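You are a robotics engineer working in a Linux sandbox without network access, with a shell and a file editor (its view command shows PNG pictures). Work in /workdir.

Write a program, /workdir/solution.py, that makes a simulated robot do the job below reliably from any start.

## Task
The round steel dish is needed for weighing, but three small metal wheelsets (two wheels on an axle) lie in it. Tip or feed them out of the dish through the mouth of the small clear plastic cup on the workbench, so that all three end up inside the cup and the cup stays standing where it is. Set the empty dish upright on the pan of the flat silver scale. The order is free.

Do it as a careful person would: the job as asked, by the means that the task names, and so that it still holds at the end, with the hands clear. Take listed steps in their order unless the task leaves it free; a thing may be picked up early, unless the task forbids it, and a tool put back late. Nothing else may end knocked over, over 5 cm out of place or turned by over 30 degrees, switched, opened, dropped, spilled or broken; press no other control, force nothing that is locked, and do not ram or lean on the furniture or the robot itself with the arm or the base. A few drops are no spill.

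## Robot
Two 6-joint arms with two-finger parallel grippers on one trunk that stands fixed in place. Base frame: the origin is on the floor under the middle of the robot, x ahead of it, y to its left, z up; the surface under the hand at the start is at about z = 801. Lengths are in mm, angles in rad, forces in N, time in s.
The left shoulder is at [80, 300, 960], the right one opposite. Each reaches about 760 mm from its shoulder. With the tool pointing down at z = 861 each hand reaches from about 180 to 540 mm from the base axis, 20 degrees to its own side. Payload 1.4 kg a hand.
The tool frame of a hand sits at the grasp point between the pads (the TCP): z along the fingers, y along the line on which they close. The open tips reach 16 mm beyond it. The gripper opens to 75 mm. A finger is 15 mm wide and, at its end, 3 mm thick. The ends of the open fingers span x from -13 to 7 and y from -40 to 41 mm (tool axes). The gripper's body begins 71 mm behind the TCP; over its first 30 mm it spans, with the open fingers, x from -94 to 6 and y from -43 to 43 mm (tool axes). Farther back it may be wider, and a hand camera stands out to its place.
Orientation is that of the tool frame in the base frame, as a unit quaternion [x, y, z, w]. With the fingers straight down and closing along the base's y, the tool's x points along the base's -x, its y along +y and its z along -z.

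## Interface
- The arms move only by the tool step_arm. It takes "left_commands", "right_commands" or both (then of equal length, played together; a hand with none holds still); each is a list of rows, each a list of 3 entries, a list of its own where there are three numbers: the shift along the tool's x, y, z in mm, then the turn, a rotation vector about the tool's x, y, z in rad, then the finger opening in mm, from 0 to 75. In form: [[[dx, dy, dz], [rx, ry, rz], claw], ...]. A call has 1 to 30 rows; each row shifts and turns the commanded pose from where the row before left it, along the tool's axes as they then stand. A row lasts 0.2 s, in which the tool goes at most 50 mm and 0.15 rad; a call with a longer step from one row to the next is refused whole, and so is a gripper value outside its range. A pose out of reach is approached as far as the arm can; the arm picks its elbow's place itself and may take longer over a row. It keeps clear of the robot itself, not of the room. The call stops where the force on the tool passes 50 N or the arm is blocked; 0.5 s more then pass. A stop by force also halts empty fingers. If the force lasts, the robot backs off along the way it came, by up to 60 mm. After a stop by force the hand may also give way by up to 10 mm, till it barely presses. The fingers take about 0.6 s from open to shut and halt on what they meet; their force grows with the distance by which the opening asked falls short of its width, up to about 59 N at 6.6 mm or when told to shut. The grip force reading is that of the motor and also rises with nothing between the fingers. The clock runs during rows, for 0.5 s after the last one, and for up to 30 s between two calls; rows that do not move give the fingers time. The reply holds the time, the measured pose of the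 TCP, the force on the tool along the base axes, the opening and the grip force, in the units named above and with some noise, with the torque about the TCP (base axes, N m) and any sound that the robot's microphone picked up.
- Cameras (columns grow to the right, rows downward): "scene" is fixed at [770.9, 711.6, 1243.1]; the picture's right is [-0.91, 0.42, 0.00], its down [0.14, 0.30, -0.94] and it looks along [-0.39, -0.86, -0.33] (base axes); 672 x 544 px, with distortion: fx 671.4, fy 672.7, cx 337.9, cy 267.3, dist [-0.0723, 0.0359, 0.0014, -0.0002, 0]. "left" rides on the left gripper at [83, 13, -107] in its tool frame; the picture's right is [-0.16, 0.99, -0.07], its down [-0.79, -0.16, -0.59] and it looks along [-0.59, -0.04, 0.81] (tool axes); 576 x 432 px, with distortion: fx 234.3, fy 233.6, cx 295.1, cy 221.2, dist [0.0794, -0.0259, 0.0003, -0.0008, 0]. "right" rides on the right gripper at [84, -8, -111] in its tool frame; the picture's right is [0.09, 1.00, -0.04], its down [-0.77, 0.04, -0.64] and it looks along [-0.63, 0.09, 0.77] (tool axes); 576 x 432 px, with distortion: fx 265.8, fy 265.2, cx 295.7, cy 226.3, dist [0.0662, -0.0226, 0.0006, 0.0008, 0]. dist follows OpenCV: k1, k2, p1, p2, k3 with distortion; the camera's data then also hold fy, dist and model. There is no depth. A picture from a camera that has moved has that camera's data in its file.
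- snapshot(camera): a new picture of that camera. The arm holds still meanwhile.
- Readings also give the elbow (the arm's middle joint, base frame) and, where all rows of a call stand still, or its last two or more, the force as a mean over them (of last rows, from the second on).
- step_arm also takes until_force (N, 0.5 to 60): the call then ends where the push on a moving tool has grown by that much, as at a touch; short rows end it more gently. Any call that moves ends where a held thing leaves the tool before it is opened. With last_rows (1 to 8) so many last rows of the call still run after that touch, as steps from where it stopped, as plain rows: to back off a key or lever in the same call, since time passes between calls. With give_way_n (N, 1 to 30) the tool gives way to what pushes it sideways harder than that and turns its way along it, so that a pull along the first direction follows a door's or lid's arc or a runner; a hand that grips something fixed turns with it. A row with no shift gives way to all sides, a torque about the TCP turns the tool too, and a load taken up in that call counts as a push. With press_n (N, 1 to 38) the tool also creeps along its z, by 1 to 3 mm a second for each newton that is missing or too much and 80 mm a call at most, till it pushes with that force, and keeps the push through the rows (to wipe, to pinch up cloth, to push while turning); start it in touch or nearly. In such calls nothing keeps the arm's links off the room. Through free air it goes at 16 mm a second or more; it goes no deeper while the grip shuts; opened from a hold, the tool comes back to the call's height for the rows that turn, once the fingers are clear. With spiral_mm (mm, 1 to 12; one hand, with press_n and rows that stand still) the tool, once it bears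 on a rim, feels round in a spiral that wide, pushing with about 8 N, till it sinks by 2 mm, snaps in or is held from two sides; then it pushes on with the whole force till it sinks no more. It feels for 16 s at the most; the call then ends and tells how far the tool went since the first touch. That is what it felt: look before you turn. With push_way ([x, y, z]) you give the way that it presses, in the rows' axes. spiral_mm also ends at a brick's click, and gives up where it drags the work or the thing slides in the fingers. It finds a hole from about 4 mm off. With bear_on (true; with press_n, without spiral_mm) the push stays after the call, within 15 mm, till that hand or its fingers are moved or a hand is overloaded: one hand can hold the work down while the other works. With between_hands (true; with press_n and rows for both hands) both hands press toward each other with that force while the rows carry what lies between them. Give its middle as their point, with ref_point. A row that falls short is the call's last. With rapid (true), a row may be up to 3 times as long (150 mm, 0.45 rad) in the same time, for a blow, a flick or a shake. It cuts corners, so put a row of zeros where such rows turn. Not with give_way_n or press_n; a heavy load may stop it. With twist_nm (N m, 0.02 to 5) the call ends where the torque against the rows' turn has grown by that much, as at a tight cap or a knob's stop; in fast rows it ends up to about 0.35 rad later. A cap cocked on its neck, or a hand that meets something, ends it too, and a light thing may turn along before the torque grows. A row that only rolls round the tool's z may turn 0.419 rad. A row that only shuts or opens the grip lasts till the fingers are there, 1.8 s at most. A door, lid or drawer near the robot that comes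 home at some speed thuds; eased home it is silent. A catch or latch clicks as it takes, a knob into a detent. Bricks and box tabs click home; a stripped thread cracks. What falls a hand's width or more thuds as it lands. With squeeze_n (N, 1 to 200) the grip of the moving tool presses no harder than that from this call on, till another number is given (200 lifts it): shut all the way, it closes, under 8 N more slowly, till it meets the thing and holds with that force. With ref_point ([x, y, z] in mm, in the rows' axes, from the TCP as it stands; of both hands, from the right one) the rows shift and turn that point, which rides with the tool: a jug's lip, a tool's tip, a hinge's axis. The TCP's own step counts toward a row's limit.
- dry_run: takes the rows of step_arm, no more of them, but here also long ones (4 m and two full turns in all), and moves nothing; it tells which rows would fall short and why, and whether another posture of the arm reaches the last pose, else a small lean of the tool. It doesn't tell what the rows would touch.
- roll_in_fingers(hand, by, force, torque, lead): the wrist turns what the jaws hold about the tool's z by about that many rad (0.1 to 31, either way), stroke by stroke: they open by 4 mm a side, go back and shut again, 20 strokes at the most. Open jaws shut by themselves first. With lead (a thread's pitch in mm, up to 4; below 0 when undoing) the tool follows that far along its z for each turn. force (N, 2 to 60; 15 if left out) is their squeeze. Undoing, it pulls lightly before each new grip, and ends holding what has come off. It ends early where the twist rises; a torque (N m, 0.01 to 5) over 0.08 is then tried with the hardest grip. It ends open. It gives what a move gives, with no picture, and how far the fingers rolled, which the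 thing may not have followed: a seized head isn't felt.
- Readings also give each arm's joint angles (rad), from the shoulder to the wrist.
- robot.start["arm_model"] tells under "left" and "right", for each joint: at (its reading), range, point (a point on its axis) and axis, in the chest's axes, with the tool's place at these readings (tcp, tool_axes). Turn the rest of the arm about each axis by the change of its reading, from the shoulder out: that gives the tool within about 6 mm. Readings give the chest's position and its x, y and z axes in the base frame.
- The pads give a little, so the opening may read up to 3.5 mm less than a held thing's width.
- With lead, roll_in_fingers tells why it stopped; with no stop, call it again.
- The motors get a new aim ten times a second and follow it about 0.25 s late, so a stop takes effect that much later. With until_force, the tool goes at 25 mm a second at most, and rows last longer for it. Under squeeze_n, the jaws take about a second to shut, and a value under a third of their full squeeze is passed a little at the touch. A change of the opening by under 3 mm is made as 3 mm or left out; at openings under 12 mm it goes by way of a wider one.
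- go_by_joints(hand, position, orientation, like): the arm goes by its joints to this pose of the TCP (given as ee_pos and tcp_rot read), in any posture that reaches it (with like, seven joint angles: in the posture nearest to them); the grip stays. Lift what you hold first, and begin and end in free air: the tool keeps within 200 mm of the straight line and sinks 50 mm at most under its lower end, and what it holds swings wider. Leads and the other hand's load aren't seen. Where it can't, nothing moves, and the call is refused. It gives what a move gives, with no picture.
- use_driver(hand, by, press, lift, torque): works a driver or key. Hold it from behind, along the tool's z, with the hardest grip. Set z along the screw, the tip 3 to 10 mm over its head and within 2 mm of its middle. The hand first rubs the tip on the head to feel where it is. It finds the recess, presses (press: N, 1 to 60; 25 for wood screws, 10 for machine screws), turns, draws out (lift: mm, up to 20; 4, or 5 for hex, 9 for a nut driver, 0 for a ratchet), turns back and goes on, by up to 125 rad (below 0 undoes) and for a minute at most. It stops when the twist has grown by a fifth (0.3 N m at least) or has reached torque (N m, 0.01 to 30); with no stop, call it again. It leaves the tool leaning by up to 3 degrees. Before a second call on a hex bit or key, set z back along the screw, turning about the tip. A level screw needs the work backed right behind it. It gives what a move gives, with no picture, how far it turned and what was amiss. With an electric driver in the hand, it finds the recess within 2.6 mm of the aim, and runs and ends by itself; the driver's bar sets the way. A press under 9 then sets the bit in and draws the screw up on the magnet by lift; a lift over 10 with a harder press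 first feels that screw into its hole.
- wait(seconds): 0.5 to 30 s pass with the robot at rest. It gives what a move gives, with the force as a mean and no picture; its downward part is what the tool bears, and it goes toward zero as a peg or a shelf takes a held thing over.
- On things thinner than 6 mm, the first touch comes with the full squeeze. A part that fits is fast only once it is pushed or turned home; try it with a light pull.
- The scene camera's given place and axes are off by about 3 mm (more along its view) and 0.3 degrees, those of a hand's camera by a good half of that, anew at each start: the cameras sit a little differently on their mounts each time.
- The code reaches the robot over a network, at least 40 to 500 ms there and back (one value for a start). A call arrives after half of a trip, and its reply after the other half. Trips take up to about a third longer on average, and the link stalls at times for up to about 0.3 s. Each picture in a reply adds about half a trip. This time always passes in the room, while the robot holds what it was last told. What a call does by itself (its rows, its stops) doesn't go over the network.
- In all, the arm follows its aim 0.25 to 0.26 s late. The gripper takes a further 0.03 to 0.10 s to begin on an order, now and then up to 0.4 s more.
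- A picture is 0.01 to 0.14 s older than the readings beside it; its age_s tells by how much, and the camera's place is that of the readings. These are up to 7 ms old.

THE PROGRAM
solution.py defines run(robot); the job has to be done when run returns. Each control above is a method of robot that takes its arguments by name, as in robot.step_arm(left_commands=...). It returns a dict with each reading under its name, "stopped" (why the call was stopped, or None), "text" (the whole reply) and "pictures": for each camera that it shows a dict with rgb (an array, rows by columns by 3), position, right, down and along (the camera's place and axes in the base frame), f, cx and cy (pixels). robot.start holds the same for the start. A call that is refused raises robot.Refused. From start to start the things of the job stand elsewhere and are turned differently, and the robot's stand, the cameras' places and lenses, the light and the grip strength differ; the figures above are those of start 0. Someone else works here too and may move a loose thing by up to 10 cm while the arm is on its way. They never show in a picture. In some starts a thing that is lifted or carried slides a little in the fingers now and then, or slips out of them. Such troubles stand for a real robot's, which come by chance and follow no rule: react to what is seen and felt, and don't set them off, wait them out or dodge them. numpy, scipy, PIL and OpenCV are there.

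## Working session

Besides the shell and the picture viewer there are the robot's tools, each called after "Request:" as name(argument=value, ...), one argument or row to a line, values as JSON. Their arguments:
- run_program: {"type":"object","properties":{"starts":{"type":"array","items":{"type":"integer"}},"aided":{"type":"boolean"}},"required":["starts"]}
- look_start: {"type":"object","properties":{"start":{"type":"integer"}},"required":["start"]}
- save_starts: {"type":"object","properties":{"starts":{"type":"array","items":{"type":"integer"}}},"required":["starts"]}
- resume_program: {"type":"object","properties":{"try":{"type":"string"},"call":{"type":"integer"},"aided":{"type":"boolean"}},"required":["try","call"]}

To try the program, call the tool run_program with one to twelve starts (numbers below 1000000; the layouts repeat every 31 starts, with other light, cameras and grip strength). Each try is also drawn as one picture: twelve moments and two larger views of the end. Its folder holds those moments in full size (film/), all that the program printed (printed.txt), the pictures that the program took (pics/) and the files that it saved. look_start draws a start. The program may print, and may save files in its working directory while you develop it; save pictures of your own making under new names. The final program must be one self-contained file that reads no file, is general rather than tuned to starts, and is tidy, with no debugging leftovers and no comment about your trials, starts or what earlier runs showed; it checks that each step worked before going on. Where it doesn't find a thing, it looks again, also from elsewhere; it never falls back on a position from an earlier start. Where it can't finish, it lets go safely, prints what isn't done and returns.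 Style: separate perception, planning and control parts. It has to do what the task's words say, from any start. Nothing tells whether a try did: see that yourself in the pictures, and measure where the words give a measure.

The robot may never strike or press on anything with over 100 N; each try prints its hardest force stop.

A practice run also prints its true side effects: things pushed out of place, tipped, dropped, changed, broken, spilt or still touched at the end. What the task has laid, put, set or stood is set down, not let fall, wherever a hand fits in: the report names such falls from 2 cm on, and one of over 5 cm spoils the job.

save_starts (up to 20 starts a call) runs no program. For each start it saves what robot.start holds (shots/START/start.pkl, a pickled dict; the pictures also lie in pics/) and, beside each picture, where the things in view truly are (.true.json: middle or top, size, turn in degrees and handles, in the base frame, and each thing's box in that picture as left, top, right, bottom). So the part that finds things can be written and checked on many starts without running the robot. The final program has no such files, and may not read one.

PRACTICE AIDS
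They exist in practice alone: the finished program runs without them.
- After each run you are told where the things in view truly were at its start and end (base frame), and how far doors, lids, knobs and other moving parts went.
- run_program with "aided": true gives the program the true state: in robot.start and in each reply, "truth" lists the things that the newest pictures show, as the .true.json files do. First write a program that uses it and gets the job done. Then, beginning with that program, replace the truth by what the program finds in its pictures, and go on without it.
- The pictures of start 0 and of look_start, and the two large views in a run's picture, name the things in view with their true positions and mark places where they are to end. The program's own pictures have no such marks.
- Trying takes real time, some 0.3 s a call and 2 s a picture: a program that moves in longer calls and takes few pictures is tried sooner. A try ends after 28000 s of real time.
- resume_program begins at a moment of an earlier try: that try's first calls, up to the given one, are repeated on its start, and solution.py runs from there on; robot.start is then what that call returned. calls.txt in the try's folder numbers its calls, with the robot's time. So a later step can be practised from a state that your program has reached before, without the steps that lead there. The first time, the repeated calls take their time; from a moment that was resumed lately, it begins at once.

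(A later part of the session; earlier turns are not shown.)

View /tmp/a.png

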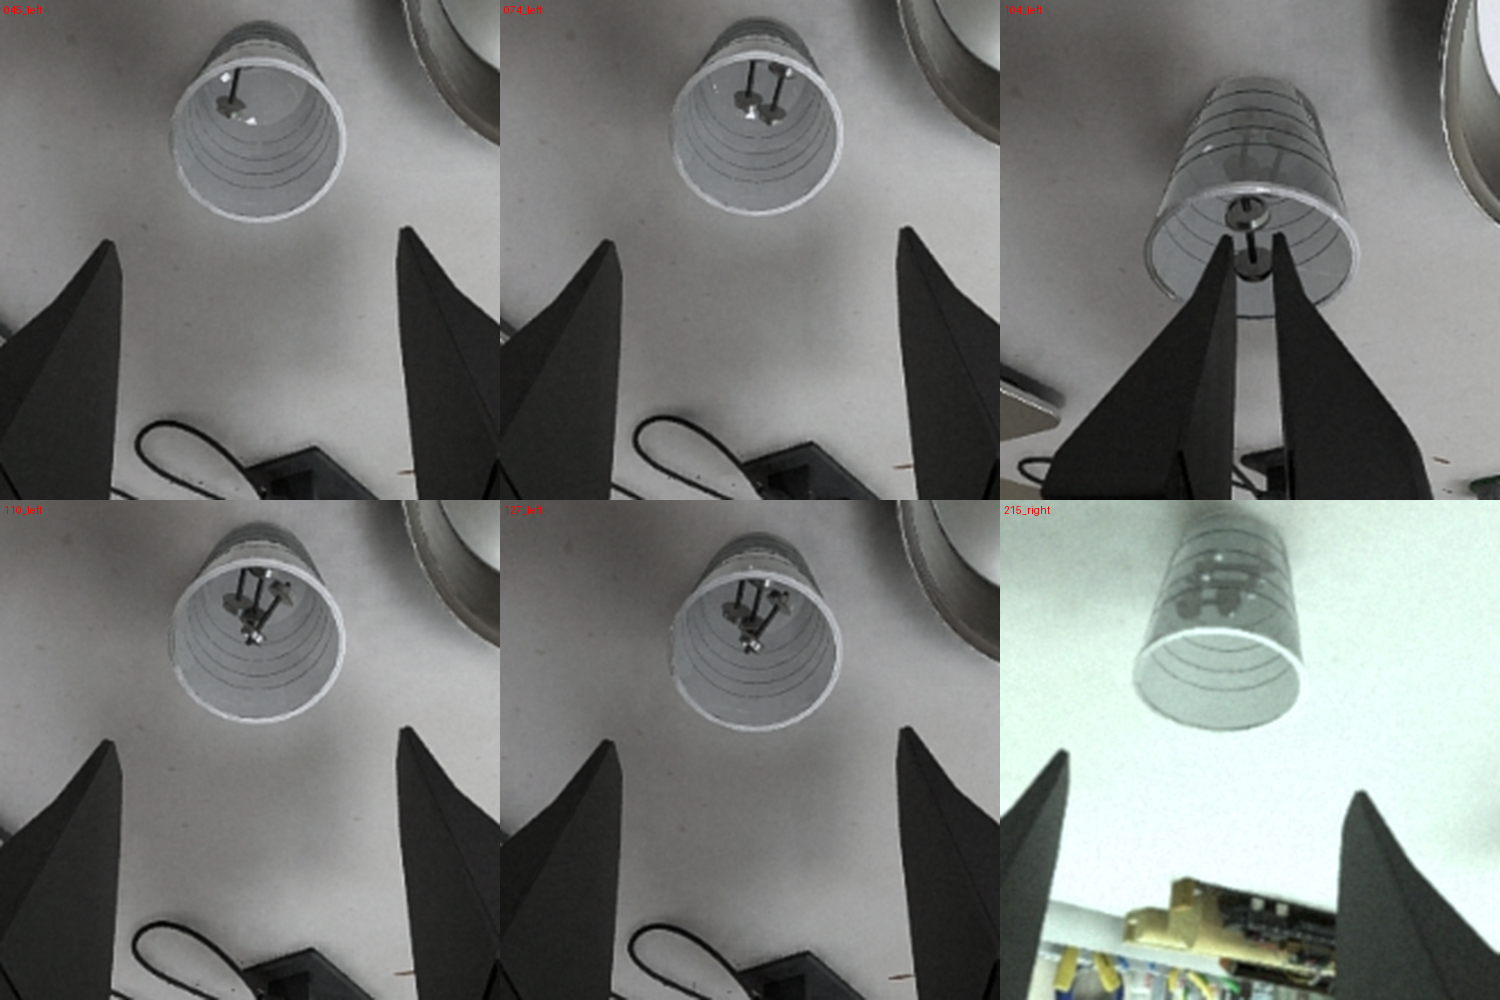

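View /tmp/b.png

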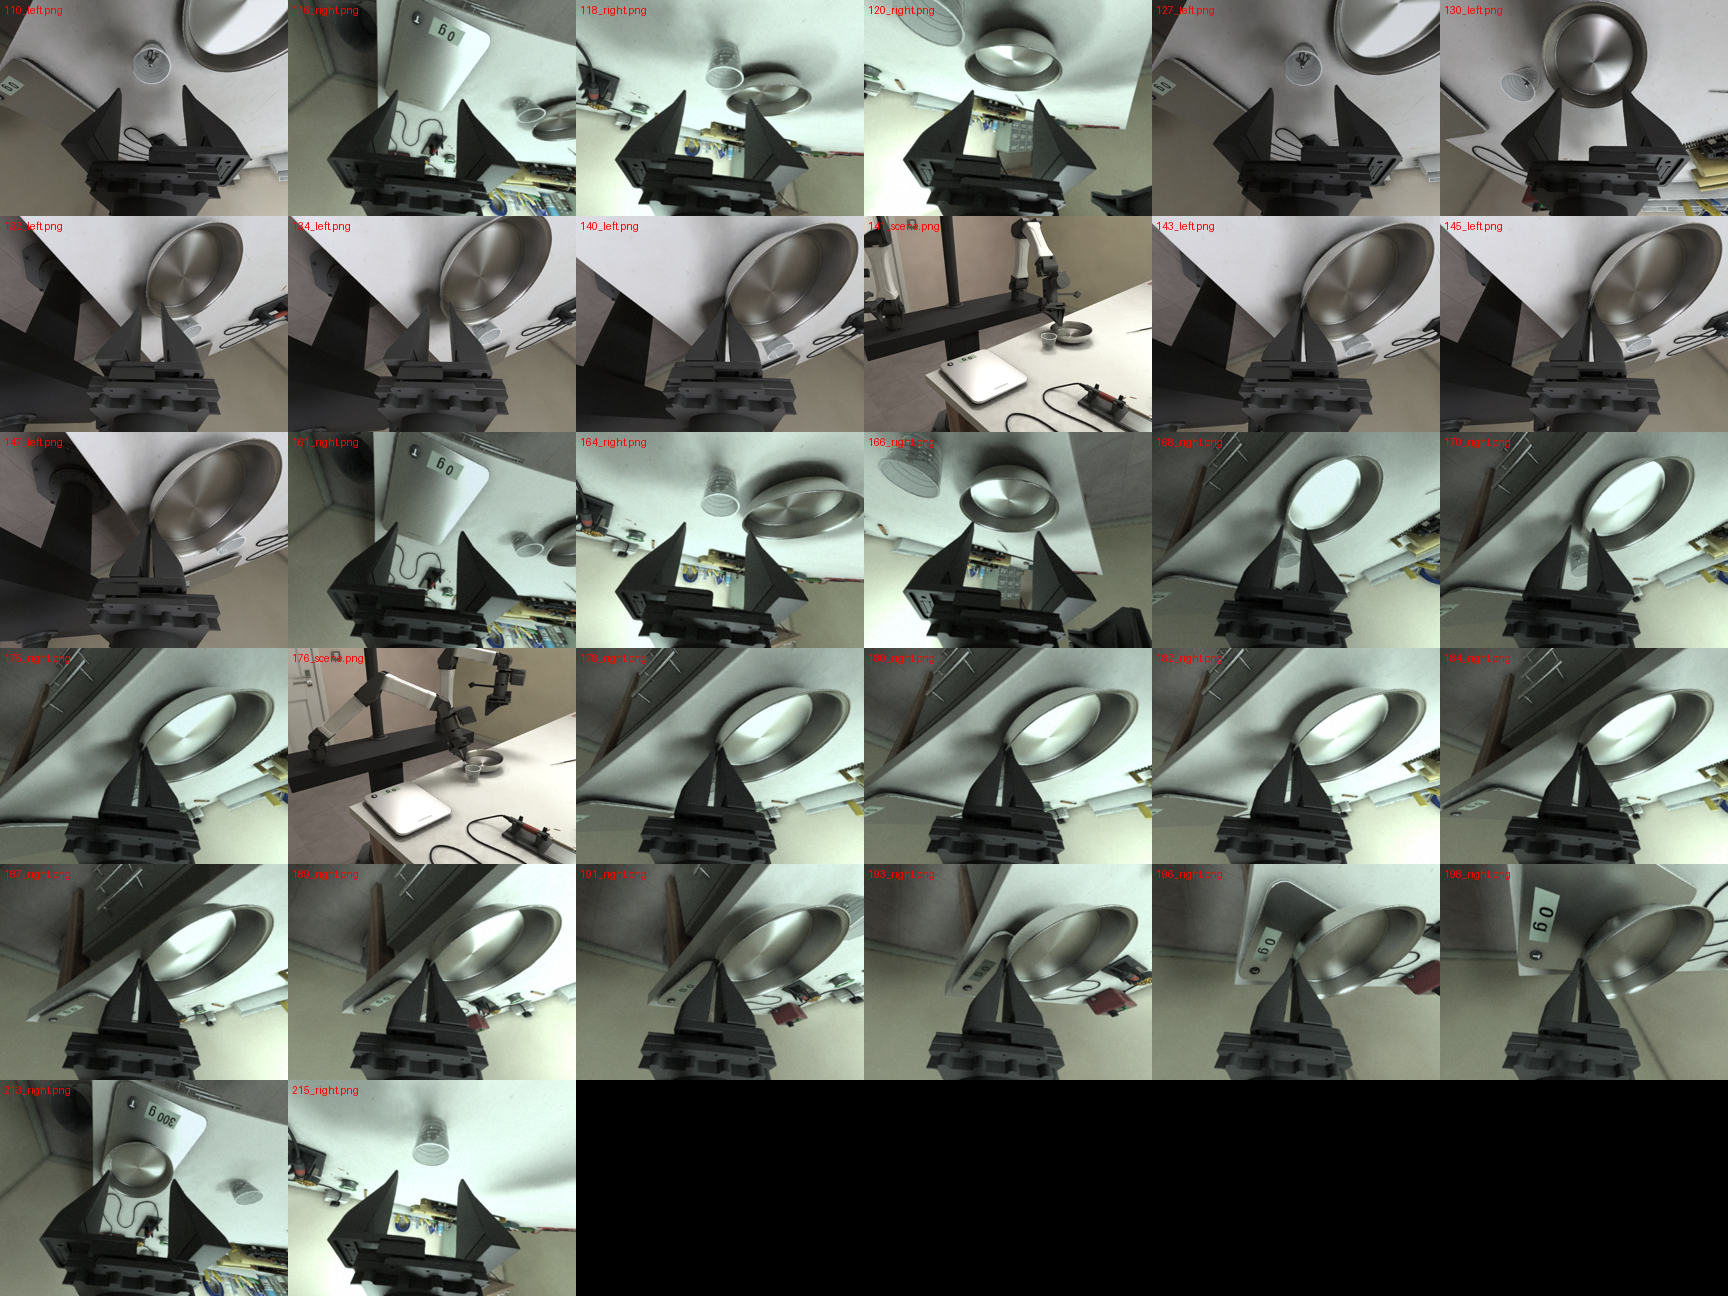

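View /tmp/c.png

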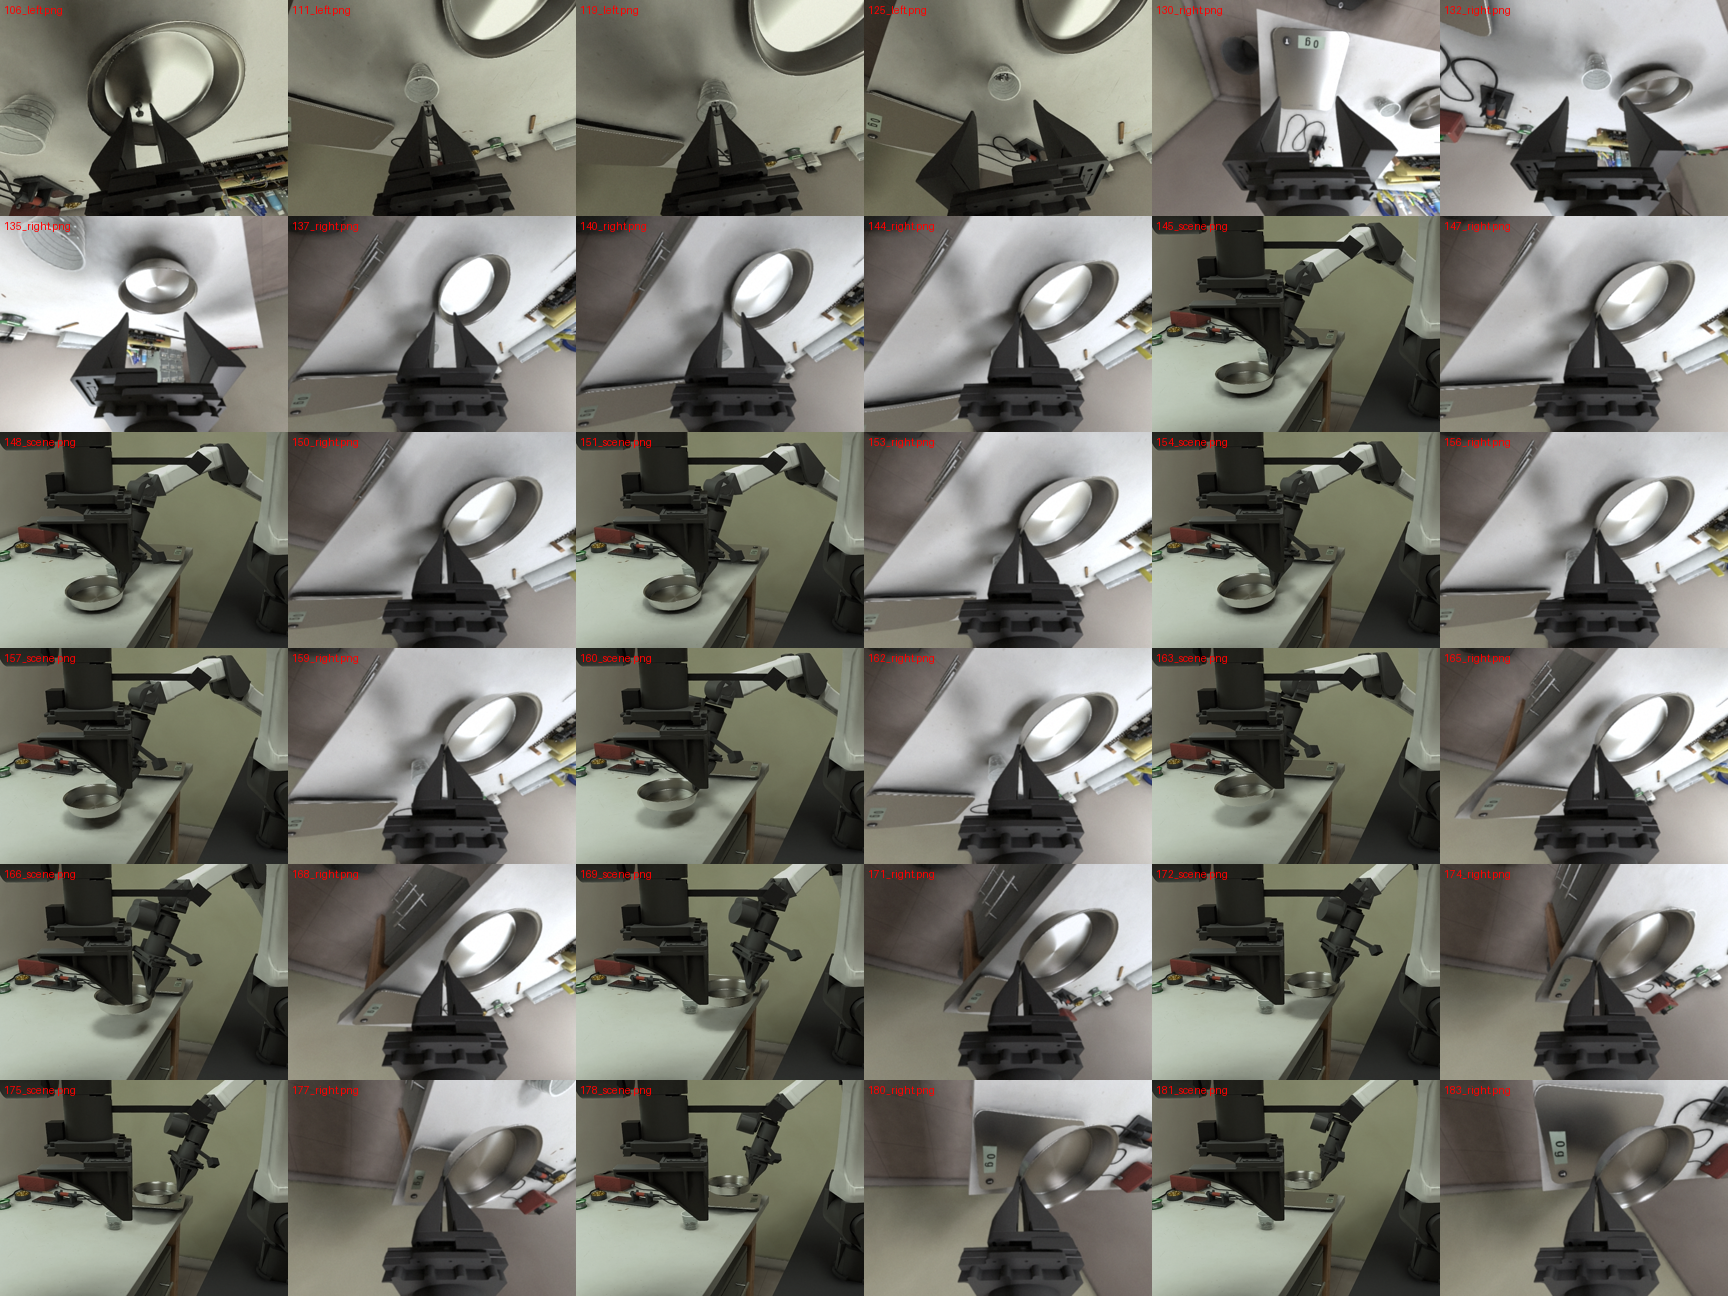

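Request:
run_program(
  starts=[93000,93001,93003,93005,93006,93008,93009,93010,93012,93013],
)

```text
start 93000: the program ran to its end; ended at 247 s after 157 calls; force stops 0; side effects: none; picture: runs/031_start93000/film.png
truly, at the start (base frame, mm): spare wheelset middle [487.0, 180.0, 821.0], turned -81.0 degrees; mixing cup middle [431.0, -22.0, 827.0], turned -16.0 degrees; spare wheelset middle [496.0, 123.0, 821.0], turned -81.0 degrees; spare wheelset middle [451.0, 145.0, 821.0], turned -81.0 degrees; steel parts dish middle [476.0, 149.0, 823.0], turned -81.0 degrees; kitchen scale pan top [489.0, -273.0, 820.0], turned -102.0 degrees; kitchen scale tare button middle [372.0, -306.0, 821.0], slid to -0.0 (shut 0.0, open 2.0); kitchen scale middle [471.0, -269.0, 810.0], turned -102.0 degrees; soldering iron cord middle [707.0, -239.0, 805.0]; sound decoder middle [742.0, 458.0, 863.0], turned -75.0 degrees; motor flywheel middle [741.0, 460.0, 847.0], turned to 0.0 degrees (shut 0.0, open 360.0); locomotive chassis middle [742.0, 455.0, 842.0], turned -75.0 degrees; wire harness middle [732.0, 502.0, 879.0], turned to -0.0 degrees (shut -100.0, open 0.0); harness socket middle [731.0, 508.0, 893.0], turned to -25.0 degrees (shut -25.0, open 90.0); front truck middle [724.0, 524.0, 829.0], turned to -0.0 degrees (shut 0.0, open 4.0); soldering iron middle [778.0, -121.0, 840.0], turned 2.0 degrees
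truly, at the end (base frame, mm): spare wheelset middle [425.0, -22.0, 811.0], turned 160.0 degrees; mixing cup middle [432.0, -26.0, 827.0], turned -15.0 degrees; spare wheelset middle [431.0, -28.0, 811.0], turned 159.0 degrees; spare wheelset middle [428.0, -25.0, 813.0], turned -115.0 degrees; steel parts dish middle [496.0, -277.0, 841.0], turned -126.0 degrees; kitchen scale pan top [489.0, -273.0, 820.0], turned -102.0 degrees; kitchen scale tare button middle [372.0, -306.0, 821.0], slid to -0.0 (shut 0.0, open 2.0); kitchen scale middle [471.0, -269.0, 810.0], turned -102.0 degrees
truly, parts that move: kitchen scale tare button slides from 0 (shut) to 2 (open) mm: -0 at the start, -0 to -0 on the way, -0 at the end; motor flywheel turns from 0 (shut) to 360 (open) degrees: 0 at the start, 0 to 0 on the way, 0 at the end; wire harness turns from -100 (shut) to 0 (open) degrees: -0 at the start, -0 to -0 on the way, -0 at the end; harness socket turns from -25 (shut) to 90 (open) degrees: -25 at the start, -25 to -25 on the way, -25 at the end; front truck turns from 0 (shut) to 4 (open) degrees: -0 at the start, -0 to -0 on the way, -0 at the end; rear coupler turns from 0 (shut) to 18 (open) degrees: -0 at the start, -0 to -0 on the way, -0 at the end; rear truck turns from 0 (shut) to 4 (open) degrees: 0 at the start, 0 to 0 on the way, 0 at the end; top pedestal drawer slides from 0 (shut) to 469 (open) mm: 0 at the start, 0 to 0 on the way, 0 at the end

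start 93001: the program ran to its end; ended at 278 s after 204 calls; force stops 0; side effects: none; picture: runs/031_start93001/film.png
truly, at the start (base frame, mm): spare wheelset middle [536.0, 286.0, 854.0], turned -106.0 degrees; mixing cup middle [399.0, 118.0, 860.0], turned 141.0 degrees; spare wheelset middle [520.0, 229.0, 854.0], turned -106.0 degrees; spare wheelset middle [487.0, 269.0, 854.0], turned -106.0 degrees; steel parts dish middle [513.0, 262.0, 855.0], turned -106.0 degrees; kitchen scale pan top [507.0, -170.0, 852.0], turned -91.0 degrees; kitchen scale tare button middle [395.0, -225.0, 853.0], slid to -0.0 (shut 0.0, open 2.0); kitchen scale middle [488.0, -169.0, 843.0], turned -91.0 degrees; soldering iron cord middle [731.0, -178.0, 838.0]
truly, at the end (base frame, mm): spare wheelset middle [404.0, 125.0, 843.0], turned 49.0 degrees; mixing cup middle [398.0, 119.0, 860.0], turned 141.0 degrees; spare wheelset middle [392.0, 129.0, 851.0], turned -68.0 degrees; spare wheelset middle [401.0, 114.0, 843.0], turned -148.0 degrees; steel parts dish middle [518.0, -174.0, 875.0], turned -151.0 degrees; kitchen scale pan top [507.0, -170.0, 852.0], turned -91.0 degrees; kitchen scale tare button middle [395.0, -225.0, 853.0], slid to -0.0 (shut 0.0, open 2.0); kitchen scale middle [488.0, -169.0, 843.0], turned -91.0 degrees
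truly, parts that move: kitchen scale tare button slides from 0 (shut) to 2 (open) mm: -0 at the start, -0 to -0 on the way, -0 at the end; rear truck turns from 0 (shut) to 4 (open) degrees: 0 at the start, 0 to 0 on the way, 0 at the end; motor flywheel turns from 0 (shut) to 360 (open) degrees: 0 at the start, 0 to 0 on the way, 0 at the end; wire harness turns from -100 (shut) to 0 (open) degrees: -0 at the start, -0 to -0 on the way, -0 at the end; rear coupler turns from 0 (shut) to 18 (open) degrees: -0 at the start, -0 to -0 on the way, -0 at the end; rear truck trailing wheelset turns from 0 (shut) to 360 (open) degrees: 0 at the start, 0 to 0 on the way, 0 at the end; orange motor lead turns from 0 (shut) to 40 (open) degrees: 0 at the start, 0 to 0 on the way, 0 at the end; rear truck leading wheelset turns from 0 (shut) to 360 (open) degrees: 0 at the start, 0 to 0 on the way, 0 at the end

start 93003: the program ran to its end; ended at 297 s after 181 calls; force stops 0; side effects: none; picture: runs/031_start93003/film.png
truly, at the start (base frame, mm): spare wheelset middle [575.0, 231.0, 857.0], turned -109.0 degrees; mixing cup middle [450.0, 66.0, 863.0], turned 167.0 degrees; spare wheelset middle [556.0, 175.0, 857.0], turned -109.0 degrees; spare wheelset middle [525.0, 217.0, 857.0], turned -109.0 degrees; steel parts dish middle [550.0, 208.0, 858.0], turned -109.0 degrees; kitchen scale pan top [531.0, -203.0, 855.0], turned -94.0 degrees; kitchen scale tare button middle [417.0, -254.0, 856.0], slid to -0.0 (shut 0.0, open 2.0); kitchen scale middle [512.0, -202.0, 845.0], turned -94.0 degrees; soldering iron cord middle [766.0, -210.0, 840.0]; steel probe middle [750.0, 433.0, 839.0], turned -100.0 degrees
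truly, at the end (base frame, mm): spare wheelset middle [452.0, 70.0, 846.0], turned -131.0 degrees; mixing cup middle [448.0, 67.0, 863.0], turned 166.0 degrees; spare wheelset middle [440.0, 62.0, 846.0], turned -153.0 degrees; spare wheelset middle [451.0, 71.0, 848.0], turned 113.0 degrees; steel parts dish middle [536.0, -207.0, 877.0], turned -151.0 degrees; kitchen scale pan top [531.0, -203.0, 855.0], turned -94.0 degrees; kitchen scale tare button middle [417.0, -254.0, 856.0], slid to -0.0 (shut 0.0, open 2.0); kitchen scale middle [512.0, -202.0, 845.0], turned -94.0 degrees
truly, parts that move: kitchen scale tare button slides from 0 (shut) to 2 (open) mm: -0 at the start, -0 to -0 on the way, -0 at the end; rear truck turns from 0 (shut) to 4 (open) degrees: 0 at the start, 0 to 0 on the way, 0 at the end; motor flywheel turns from 0 (shut) to 360 (open) degrees: 0 at the start, 0 to 0 on the way, 0 at the end; orange motor lead turns from 0 (shut) to 40 (open) degrees: 0 at the start, 0 to 0 on the way, 0 at the end; top pedestal drawer slides from 0 (shut) to 482 (open) mm: 0 at the start, 0 to 0 on the way, 0 at the end; rear coupler turns from 0 (shut) to 18 (open) degrees: -0 at the start, -0 to -0 on the way, -0 at the end; rear truck trailing wheelset turns from 0 (shut) to 360 (open) degrees: 0 at the start, 0 to 0 on the way, 0 at the end; rear truck leading wheelset turns from 0 (shut) to 360 (open) degrees: 0 at the start, 0 to 0 on the way, 0 at the end

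start 93005: the program ran to its end; ended at 309 s after 182 calls; force stops 0; side effects: none; picture: runs/031_start93005/film.png
truly, at the start (base frame, mm): spare wheelset middle [563.0, 201.0, 840.0], turned -86.0 degrees; mixing cup middle [426.0, 66.0, 846.0], turned 76.0 degrees; spare wheelset middle [568.0, 142.0, 840.0], turned -86.0 degrees; spare wheelset middle [523.0, 169.0, 840.0], turned -86.0 degrees; steel parts dish middle [550.0, 171.0, 841.0], turned -86.0 degrees; kitchen scale pan top [538.0, -270.0, 838.0], turned -93.0 degrees; kitchen scale tare button middle [427.0, -323.0, 839.0], slid to -0.0 (shut 0.0, open 2.0); kitchen scale middle [520.0, -270.0, 829.0], turned -93.0 degrees; soldering iron cord middle [777.0, -234.0, 824.0]; steel probe middle [780.0, 388.0, 822.0], turned -103.0 degrees
truly, at the end (base frame, mm): spare wheelset middle [420.0, 61.0, 829.0], turned -141.0 degrees; mixing cup middle [426.0, 66.0, 846.0], turned 75.0 degrees; spare wheelset middle [435.0, 68.0, 829.0], turned -166.0 degrees; steel parts dish middle [545.0, -274.0, 860.0], turned -133.0 degrees; kitchen scale pan top [538.0, -270.0, 838.0], turned -93.0 degrees; kitchen scale tare button middle [427.0, -323.0, 839.0], slid to -0.0 (shut 0.0, open 2.0); kitchen scale middle [520.0, -270.0, 829.0], turned -93.0 degrees
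truly, parts that move: kitchen scale tare button slides from 0 (shut) to 2 (open) mm: -0 at the start, -0 to -0 on the way, -0 at the end; rear truck turns from 0 (shut) to 4 (open) degrees: 0 at the start, 0 to 0 on the way, 0 at the end; motor flywheel turns from 0 (shut) to 360 (open) degrees: 0 at the start, 0 to 0 on the way, 0 at the end; rear coupler turns from 0 (shut) to 18 (open) degrees: 0 at the start, 0 to 0 on the way, 0 at the end; wire harness turns from -100 (shut) to 0 (open) degrees: -0 at the start, -0 to -0 on the way, -0 at the end; second stand right roller turns from 0 (shut) to 360 (open) degrees: 0.1 at the start, 0.1 to 0.1 on the way, 0.1 at the end; top pedestal drawer slides from 0 (shut) to 478 (open) mm: 0 at the start, 0 to 0 on the way, 0 at the end

start 93006: the program ran to its end; ended at 227 s after 178 calls; force stops 0; side effects: none; picture: runs/031_start93006/film.png
truly, at the start (base frame, mm): spare wheelset middle [429.0, 205.0, 826.0], turned -103.0 degrees; mixing cup middle [437.0, 33.0, 832.0], turned -129.0 degrees; spare wheelset middle [416.0, 149.0, 826.0], turned -103.0 degrees; spare wheelset middle [382.0, 187.0, 826.0], turned -103.0 degrees; steel parts dish middle [407.0, 181.0, 827.0], turned -103.0 degrees; kitchen scale pan top [460.0, -231.0, 824.0], turned -84.0 degrees; kitchen scale tare button middle [360.0, -297.0, 825.0], slid to -0.0 (shut 0.0, open 2.0); kitchen scale middle [442.0, -233.0, 815.0], turned -84.0 degrees; steel probe middle [556.0, 435.0, 808.0], turned -81.0 degrees; soldering iron cord middle [691.0, -213.0, 810.0]; orange motor lead middle [648.0, 497.0, 866.0], turned to 0.0 degrees (shut 0.0, open 40.0); sound decoder middle [655.0, 505.0, 867.0], turned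 -71.0 degrees; motor flywheel middle [654.0, 507.0, 851.0], turned to 0.0 degrees (shut 0.0, open 360.0); locomotive chassis middle [656.0, 502.0, 847.0], turned -71.0 degrees; wire harness middle [642.0, 548.0, 883.0], turned to -0.0 degrees (shut -100.0, open 0.0); front truck trailing wheelset middle [638.0, 552.0, 827.0], turned to -0.0 degrees (shut 0.0, open 360.0)
truly, at the end (base frame, mm): spare wheelset middle [434.0, 37.0, 815.0], turned 175.0 degrees; mixing cup middle [438.0, 33.0, 832.0], turned -128.0 degrees; spare wheelset middle [441.0, 28.0, 817.0], turned 160.0 degrees; spare wheelset middle [436.0, 31.0, 817.0], turned -102.0 degrees; steel parts dish middle [465.0, -232.0, 846.0], turned -153.0 degrees; kitchen scale pan top [460.0, -231.0, 824.0], turned -84.0 degrees; kitchen scale tare button middle [360.0, -297.0, 825.0], slid to -0.0 (shut 0.0, open 2.0); kitchen scale middle [442.0, -233.0, 815.0], turned -84.0 degrees; steel probe middle [556.0, 435.0, 808.0], turned -81.0 degrees
truly, parts that move: kitchen scale tare button slides from 0 (shut) to 2 (open) mm: -0 at the start, -0 to -0 on the way, -0 at the end; orange motor lead turns from 0 (shut) to 40 (open) degrees: 0 at the start, 0 to 0 on the way, 0 at the end; motor flywheel turns from 0 (shut) to 360 (open) degrees: 0 at the start, 0 to 0 on the way, 0 at the end; wire harness turns from -100 (shut) to 0 (open) degrees: -0 at the start, -0 to -0 on the way, -0 at the end; front truck trailing wheelset turns from 0 (shut) to 360 (open) degrees: -0 at the start, -0 to -0 on the way, -0 at the end; front truck turns from 0 (shut) to 4 (open) degrees: -0 at the start, -0 to -0 on the way, -0 at the end; rear coupler turns from 0 (shut) to 18 (open) degrees: 0 at the start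, 0 to 0 on the way, 0 at the end; rear truck turns from 0 (shut) to 4 (open) degrees: 0 at the start, 0 to 0 on the way, 0 at the end

start 93008: the program ran to its end; ended at 217 s after 158 calls; force stops 0; side effects: none; picture: runs/031_start93008/film.png
truly, at the start (base frame, mm): spare wheelset middle [448.0, 201.0, 741.0], turned -72.0 degrees; mixing cup middle [386.0, 51.0, 747.0], turned 153.0 degrees; spare wheelset middle [463.0, 151.0, 741.0], turned -72.0 degrees; spare wheelset middle [420.0, 165.0, 741.0], turned -72.0 degrees; steel parts dish middle [442.0, 172.0, 743.0], turned -72.0 degrees; kitchen scale pan top [435.0, -200.0, 740.0], turned -93.0 degrees; kitchen scale tare button middle [336.0, -246.0, 741.0], slid to -0.0 (shut 0.0, open 2.0); kitchen scale middle [418.0, -199.0, 732.0], turned -93.0 degrees; steel probe middle [600.0, 390.0, 726.0], turned -45.0 degrees
truly, at the end (base frame, mm): spare wheelset middle [379.0, 50.0, 732.0], turned 19.0 degrees; mixing cup middle [386.0, 52.0, 747.0], turned 153.0 degrees; spare wheelset middle [388.0, 50.0, 732.0], turned -145.0 degrees; spare wheelset middle [390.0, 57.0, 732.0], turned -144.0 degrees; steel parts dish middle [437.0, -203.0, 760.0], turned -116.0 degrees; kitchen scale pan top [435.0, -200.0, 740.0], turned -93.0 degrees; kitchen scale tare button middle [336.0, -246.0, 741.0], slid to -0.0 (shut 0.0, open 2.0); kitchen scale middle [418.0, -199.0, 732.0], turned -93.0 degrees; steel probe middle [600.0, 390.0, 726.0], turned -45.0 degrees
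truly, parts that move: kitchen scale tare button slides from 0 (shut) to 2 (open) mm: -0 at the start, -0 to -0 on the way, -0 at the end; rear truck turns from 0 (shut) to 4 (open) degrees: 0 at the start, 0 to 0 on the way, 0 at the end; motor flywheel turns from 0 (shut) to 360 (open) degrees: 0 at the start, 0 to 0 on the way, 0 at the end; harness socket turns from -25 (shut) to 90 (open) degrees: -25 at the start, -25 to -25 on the way, -25 at the end; wire harness turns from -100 (shut) to 0 (open) degrees: -0 at the start, -0 to -0 on the way, -0 at the end; rear coupler turns from 0 (shut) to 18 (open) degrees: 0 at the start, 0 to 0 on the way, 0 at the end; top pedestal drawer slides from 0 (shut) to 423 (open) mm: 0 at the start, 0 to 0 on the way, 0 at the end; second stand right roller turns from 0 (shut) to 360 (open) degrees: -0.3 at the start, -0.3 to -0.3 on the way, -0.3 at the end

start 93009: the program ran to its end; ended at 310 s after 177 calls; force stops 0; side effects: none; picture: runs/031_start93009/film.png
truly, at the start (base frame, mm): spare wheelset middle [476.0, 243.0, 861.0], turned -78.0 degrees; mixing cup middle [452.0, 35.0, 867.0], turned 56.0 degrees; spare wheelset middle [489.0, 184.0, 861.0], turned -78.0 degrees; spare wheelset middle [441.0, 204.0, 861.0], turned -78.0 degrees; steel parts dish middle [467.0, 210.0, 863.0], turned -78.0 degrees; kitchen scale pan top [487.0, -214.0, 859.0], turned -83.0 degrees; kitchen scale tare button middle [384.0, -287.0, 861.0], slid to -0.0 (shut 0.0, open 2.0); kitchen scale middle [468.0, -217.0, 850.0], turned -83.0 degrees; soldering iron cord middle [741.0, -209.0, 845.0]; soldering iron middle [807.0, -84.0, 880.0], turned 3.0 degrees
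truly, at the end (base frame, mm): spare wheelset middle [452.0, 38.0, 850.0], turned -174.0 degrees; mixing cup middle [455.0, 35.0, 867.0], turned 55.0 degrees; spare wheelset middle [454.0, 40.0, 857.0], turned -132.0 degrees; spare wheelset middle [455.0, 26.0, 852.0], turned 91.0 degrees; steel parts dish middle [492.0, -214.0, 882.0], turned -120.0 degrees; kitchen scale pan top [487.0, -214.0, 859.0], turned -83.0 degrees; kitchen scale tare button middle [384.0, -287.0, 861.0], slid to -0.0 (shut 0.0, open 2.0); kitchen scale middle [468.0, -217.0, 850.0], turned -83.0 degrees
truly, parts that move: kitchen scale tare button slides from 0 (shut) to 2 (open) mm: -0 at the start, -0 to -0 on the way, -0 at the end; rear truck turns from 0 (shut) to 4 (open) degrees: 0 at the start, 0 to 0 on the way, 0 at the end; motor flywheel turns from 0 (shut) to 360 (open) degrees: -0 at the start, -0 to -0 on the way, -0 at the end; top pedestal drawer slides from 0 (shut) to 489 (open) mm: 0 at the start, 0 to 0 on the way, 0 at the end; wire harness turns from -100 (shut) to 0 (open) degrees: -0 at the start, -0 to -0 on the way, -0 at the end; second stand right roller turns from 0 (shut) to 360 (open) degrees: 0.1 at the start, 0.1 to 0.1 on the way, 0.1 at the end; front truck trailing wheelset turns from 0 (shut) to 360 (open) degrees: -0 at the start, -0 to -0 on the way, -0 at the end; harness socket turns from -25 (shut) to 90 (open) degrees: -25 at the start, -25 to -25 on the way, -25 at the end

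start 93010: the program ran to its end; ended at 224 s after 153 calls; force stops 0; side effects: none; picture: runs/031_start93010/film.png
truly, at the start (base frame, mm): spare wheelset middle [496.0, 214.0, 738.0], turned -82.0 degrees; mixing cup middle [384.0, 103.0, 744.0], turned -2.0 degrees; spare wheelset middle [503.0, 163.0, 738.0], turned -82.0 degrees; spare wheelset middle [463.0, 184.0, 738.0], turned -82.0 degrees; steel parts dish middle [486.0, 187.0, 740.0], turned -82.0 degrees; kitchen scale pan top [514.0, -198.0, 737.0], turned -70.0 degrees; kitchen scale tare button middle [441.0, -280.0, 738.0], slid to -0.0 (shut 0.0, open 2.0); kitchen scale middle [498.0, -204.0, 728.0], turned -70.0 degrees; steel probe middle [620.0, 412.0, 723.0], turned -100.0 degrees
truly, at the end (base frame, mm): spare wheelset middle [377.0, 104.0, 729.0], turned 8.0 degrees; mixing cup middle [379.0, 103.0, 744.0], turned -6.0 degrees; spare wheelset middle [375.0, 102.0, 731.0], turned -26.0 degrees; spare wheelset middle [385.0, 102.0, 729.0], turned -168.0 degrees; steel parts dish middle [520.0, -202.0, 756.0], turned -122.0 degrees; kitchen scale pan top [514.0, -198.0, 737.0], turned -70.0 degrees; kitchen scale tare button middle [441.0, -280.0, 738.0], slid to -0.0 (shut 0.0, open 2.0); kitchen scale middle [498.0, -204.0, 728.0], turned -70.0 degrees
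truly, parts that move: kitchen scale tare button slides from 0 (shut) to 2 (open) mm: -0 at the start, -0 to -0 on the way, -0 at the end; motor flywheel turns from 0 (shut) to 360 (open) degrees: 0 at the start, 0 to 0 on the way, 0 at the end; rear truck turns from 0 (shut) to 4 (open) degrees: 0 at the start, 0 to 0 on the way, 0 at the end; harness socket turns from -25 (shut) to 90 (open) degrees: -25 at the start, -25 to -25 on the way, -25 at the end; wire harness turns from -100 (shut) to 0 (open) degrees: -0 at the start, -0 to -0 on the way, -0 at the end; rear coupler turns from 0 (shut) to 18 (open) degrees: 0 at the start, 0 to 0 on the way, 0 at the end; top pedestal drawer slides from 0 (shut) to 423 (open) mm: 0 at the start, 0 to 0 on the way, 0 at the end; second stand right roller turns from 0 (shut) to 360 (open) degrees: 0.1 at the start, 0.1 to 0.1 on the way, 0.1 at the end

start 93012: the program ran to its end; ended at 232 s after 164 calls; force stops 0; side effects: none; picture: runs/031_start93012/film.png
truly, at the start (base frame, mm): spare wheelset middle [471.0, 128.0, 831.0], turned -83.0 degrees; mixing cup middle [317.0, -115.0, 837.0], turned 134.0 degrees; spare wheelset middle [478.0, 70.0, 831.0], turned -83.0 degrees; spare wheelset middle [433.0, 94.0, 831.0], turned -83.0 degrees; steel parts dish middle [459.0, 97.0, 833.0], turned -83.0 degrees; kitchen scale pan top [433.0, -338.0, 829.0], turned -94.0 degrees; kitchen scale middle [414.0, -336.0, 820.0], turned -94.0 degrees; kitchen scale tare button middle [320.0, -387.0, 831.0], slid to -0.0 (shut 0.0, open 2.0); soldering iron cord middle [671.0, -353.0, 815.0]; soldering iron middle [733.0, -240.0, 850.0], turned -7.0 degrees; steel probe middle [716.0, 289.0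, 814.0], turned -103.0 degrees; soldering iron stand middle [751.0, -242.0, 836.0], turned -97.0 degrees; sound decoder middle [781.0, 344.0, 873.0], turned -83.0 degrees; motor flywheel middle [781.0, 346.0, 857.0], turned to 0.0 degrees (shut 0.0, open 360.0); locomotive chassis middle [781.0, 341.0, 852.0], turned -83.0 degrees; front truck middle [773.0, 413.0, 839.0], turned to -0.0 degrees (shut 0.0, open 4.0)
truly, at the end (base frame, mm): spare wheelset middle [316.0, -113.0, 822.0], turned -125.0 degrees; mixing cup middle [318.0, -118.0, 837.0], turned 133.0 degrees; spare wheelset middle [316.0, -116.0, 821.0], turned -34.0 degrees; spare wheelset middle [317.0, -123.0, 824.0], turned -155.0 degrees; steel parts dish middle [439.0, -346.0, 851.0], turned -132.0 degrees; kitchen scale pan top [433.0, -338.0, 829.0], turned -94.0 degrees; kitchen scale tare button middle [320.0, -387.0, 831.0], slid to -0.0 (shut 0.0, open 2.0); kitchen scale middle [414.0, -336.0, 820.0], turned -94.0 degrees; soldering iron cord middle [671.0, -353.0, 815.0]
truly, parts that move: kitchen scale tare button slides from 0 (shut) to 2 (open) mm: -0 at the start, -0 to -0 on the way, -0 at the end; motor flywheel turns from 0 (shut) to 360 (open) degrees: 0 at the start, 0 to 0 on the way, 0 at the end; front truck turns from 0 (shut) to 4 (open) degrees: -0 at the start, -0 to -0 on the way, -0 at the end; top pedestal drawer slides from 0 (shut) to 474 (open) mm: 0 at the start, 0 to 0 on the way, 0 at the end; rear truck turns from 0 (shut) to 4 (open) degrees: 0 at the start, 0 to 0 on the way, 0 at the end; harness socket turns from -25 (shut) to 90 (open) degrees: -25 at the start, -25 to -25 on the way, -25 at the end; wire harness turns from -100 (shut) to 0 (open)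 degrees: -0 at the start, -0 to -0 on the way, -0 at the end; rear coupler turns from 0 (shut) to 18 (open) degrees: 0 at the start, 0 to 0 on the way, 0 at the end

start 93013: the program ran to its end; ended at 248 s after 147 calls; force stops 0; side effects: none; picture: runs/031_start93013/film.png
truly, at the start (base frame, mm): spare wheelset middle [508.0, 187.0, 771.0], turned -75.0 degrees; mixing cup middle [416.0, -17.0, 776.0], turned -101.0 degrees; spare wheelset middle [521.0, 135.0, 771.0], turned -75.0 degrees; spare wheelset middle [478.0, 151.0, 771.0], turned -75.0 degrees; steel parts dish middle [501.0, 157.0, 772.0], turned -75.0 degrees; kitchen scale pan top [486.0, -202.0, 769.0], turned -81.0 degrees; kitchen scale tare button middle [395.0, -268.0, 770.0], slid to -0.0 (shut 0.0, open 2.0); kitchen scale middle [469.0, -204.0, 761.0], turned -81.0 degrees
truly, at the end (base frame, mm): spare wheelset middle [421.0, -13.0, 761.0], turned 39.0 degrees; mixing cup middle [415.0, -18.0, 776.0], turned -101.0 degrees; spare wheelset middle [412.0, -14.0, 761.0], turned -126.0 degrees; spare wheelset middle [417.0, -25.0, 767.0], turned 158.0 degrees; steel parts dish middle [493.0, -204.0, 789.0], turned -114.0 degrees; kitchen scale pan top [486.0, -202.0, 769.0], turned -81.0 degrees; kitchen scale tare button middle [395.0, -268.0, 770.0], slid to -0.0 (shut 0.0, open 2.0); kitchen scale middle [469.0, -204.0, 761.0], turned -81.0 degrees
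truly, parts that move: kitchen scale tare button slides from 0 (shut) to 2 (open) mm: -0 at the start, -0 to -0 on the way, -0 at the end; rear truck turns from 0 (shut) to 4 (open) degrees: 0 at the start, 0 to 0 on the way, 0 at the end; motor flywheel turns from 0 (shut) to 360 (open) degrees: 0 at the start, 0 to 0 on the way, 0 at the end; top pedestal drawer slides from 0 (shut) to 434 (open) mm: 0 at the start, 0 to 0 on the way, 0 at the end; front truck turns from 0 (shut) to 4 (open) degrees: -0 at the start, -0 to -0 on the way, -0 at the end; wire harness turns from -100 (shut) to 0 (open) degrees: -0 at the start, -0 to -0 on the way, -0 at the end; rear coupler turns from 0 (shut) to 18 (open) degrees: -0 at the start, -0 to -0 on the way, -0 at the end; fourth stand right roller turns from 0 (shut) to 360 (open) degrees: 0.1 at the start, 0.1 to 0.1 on the way, 0.1 at the end
```

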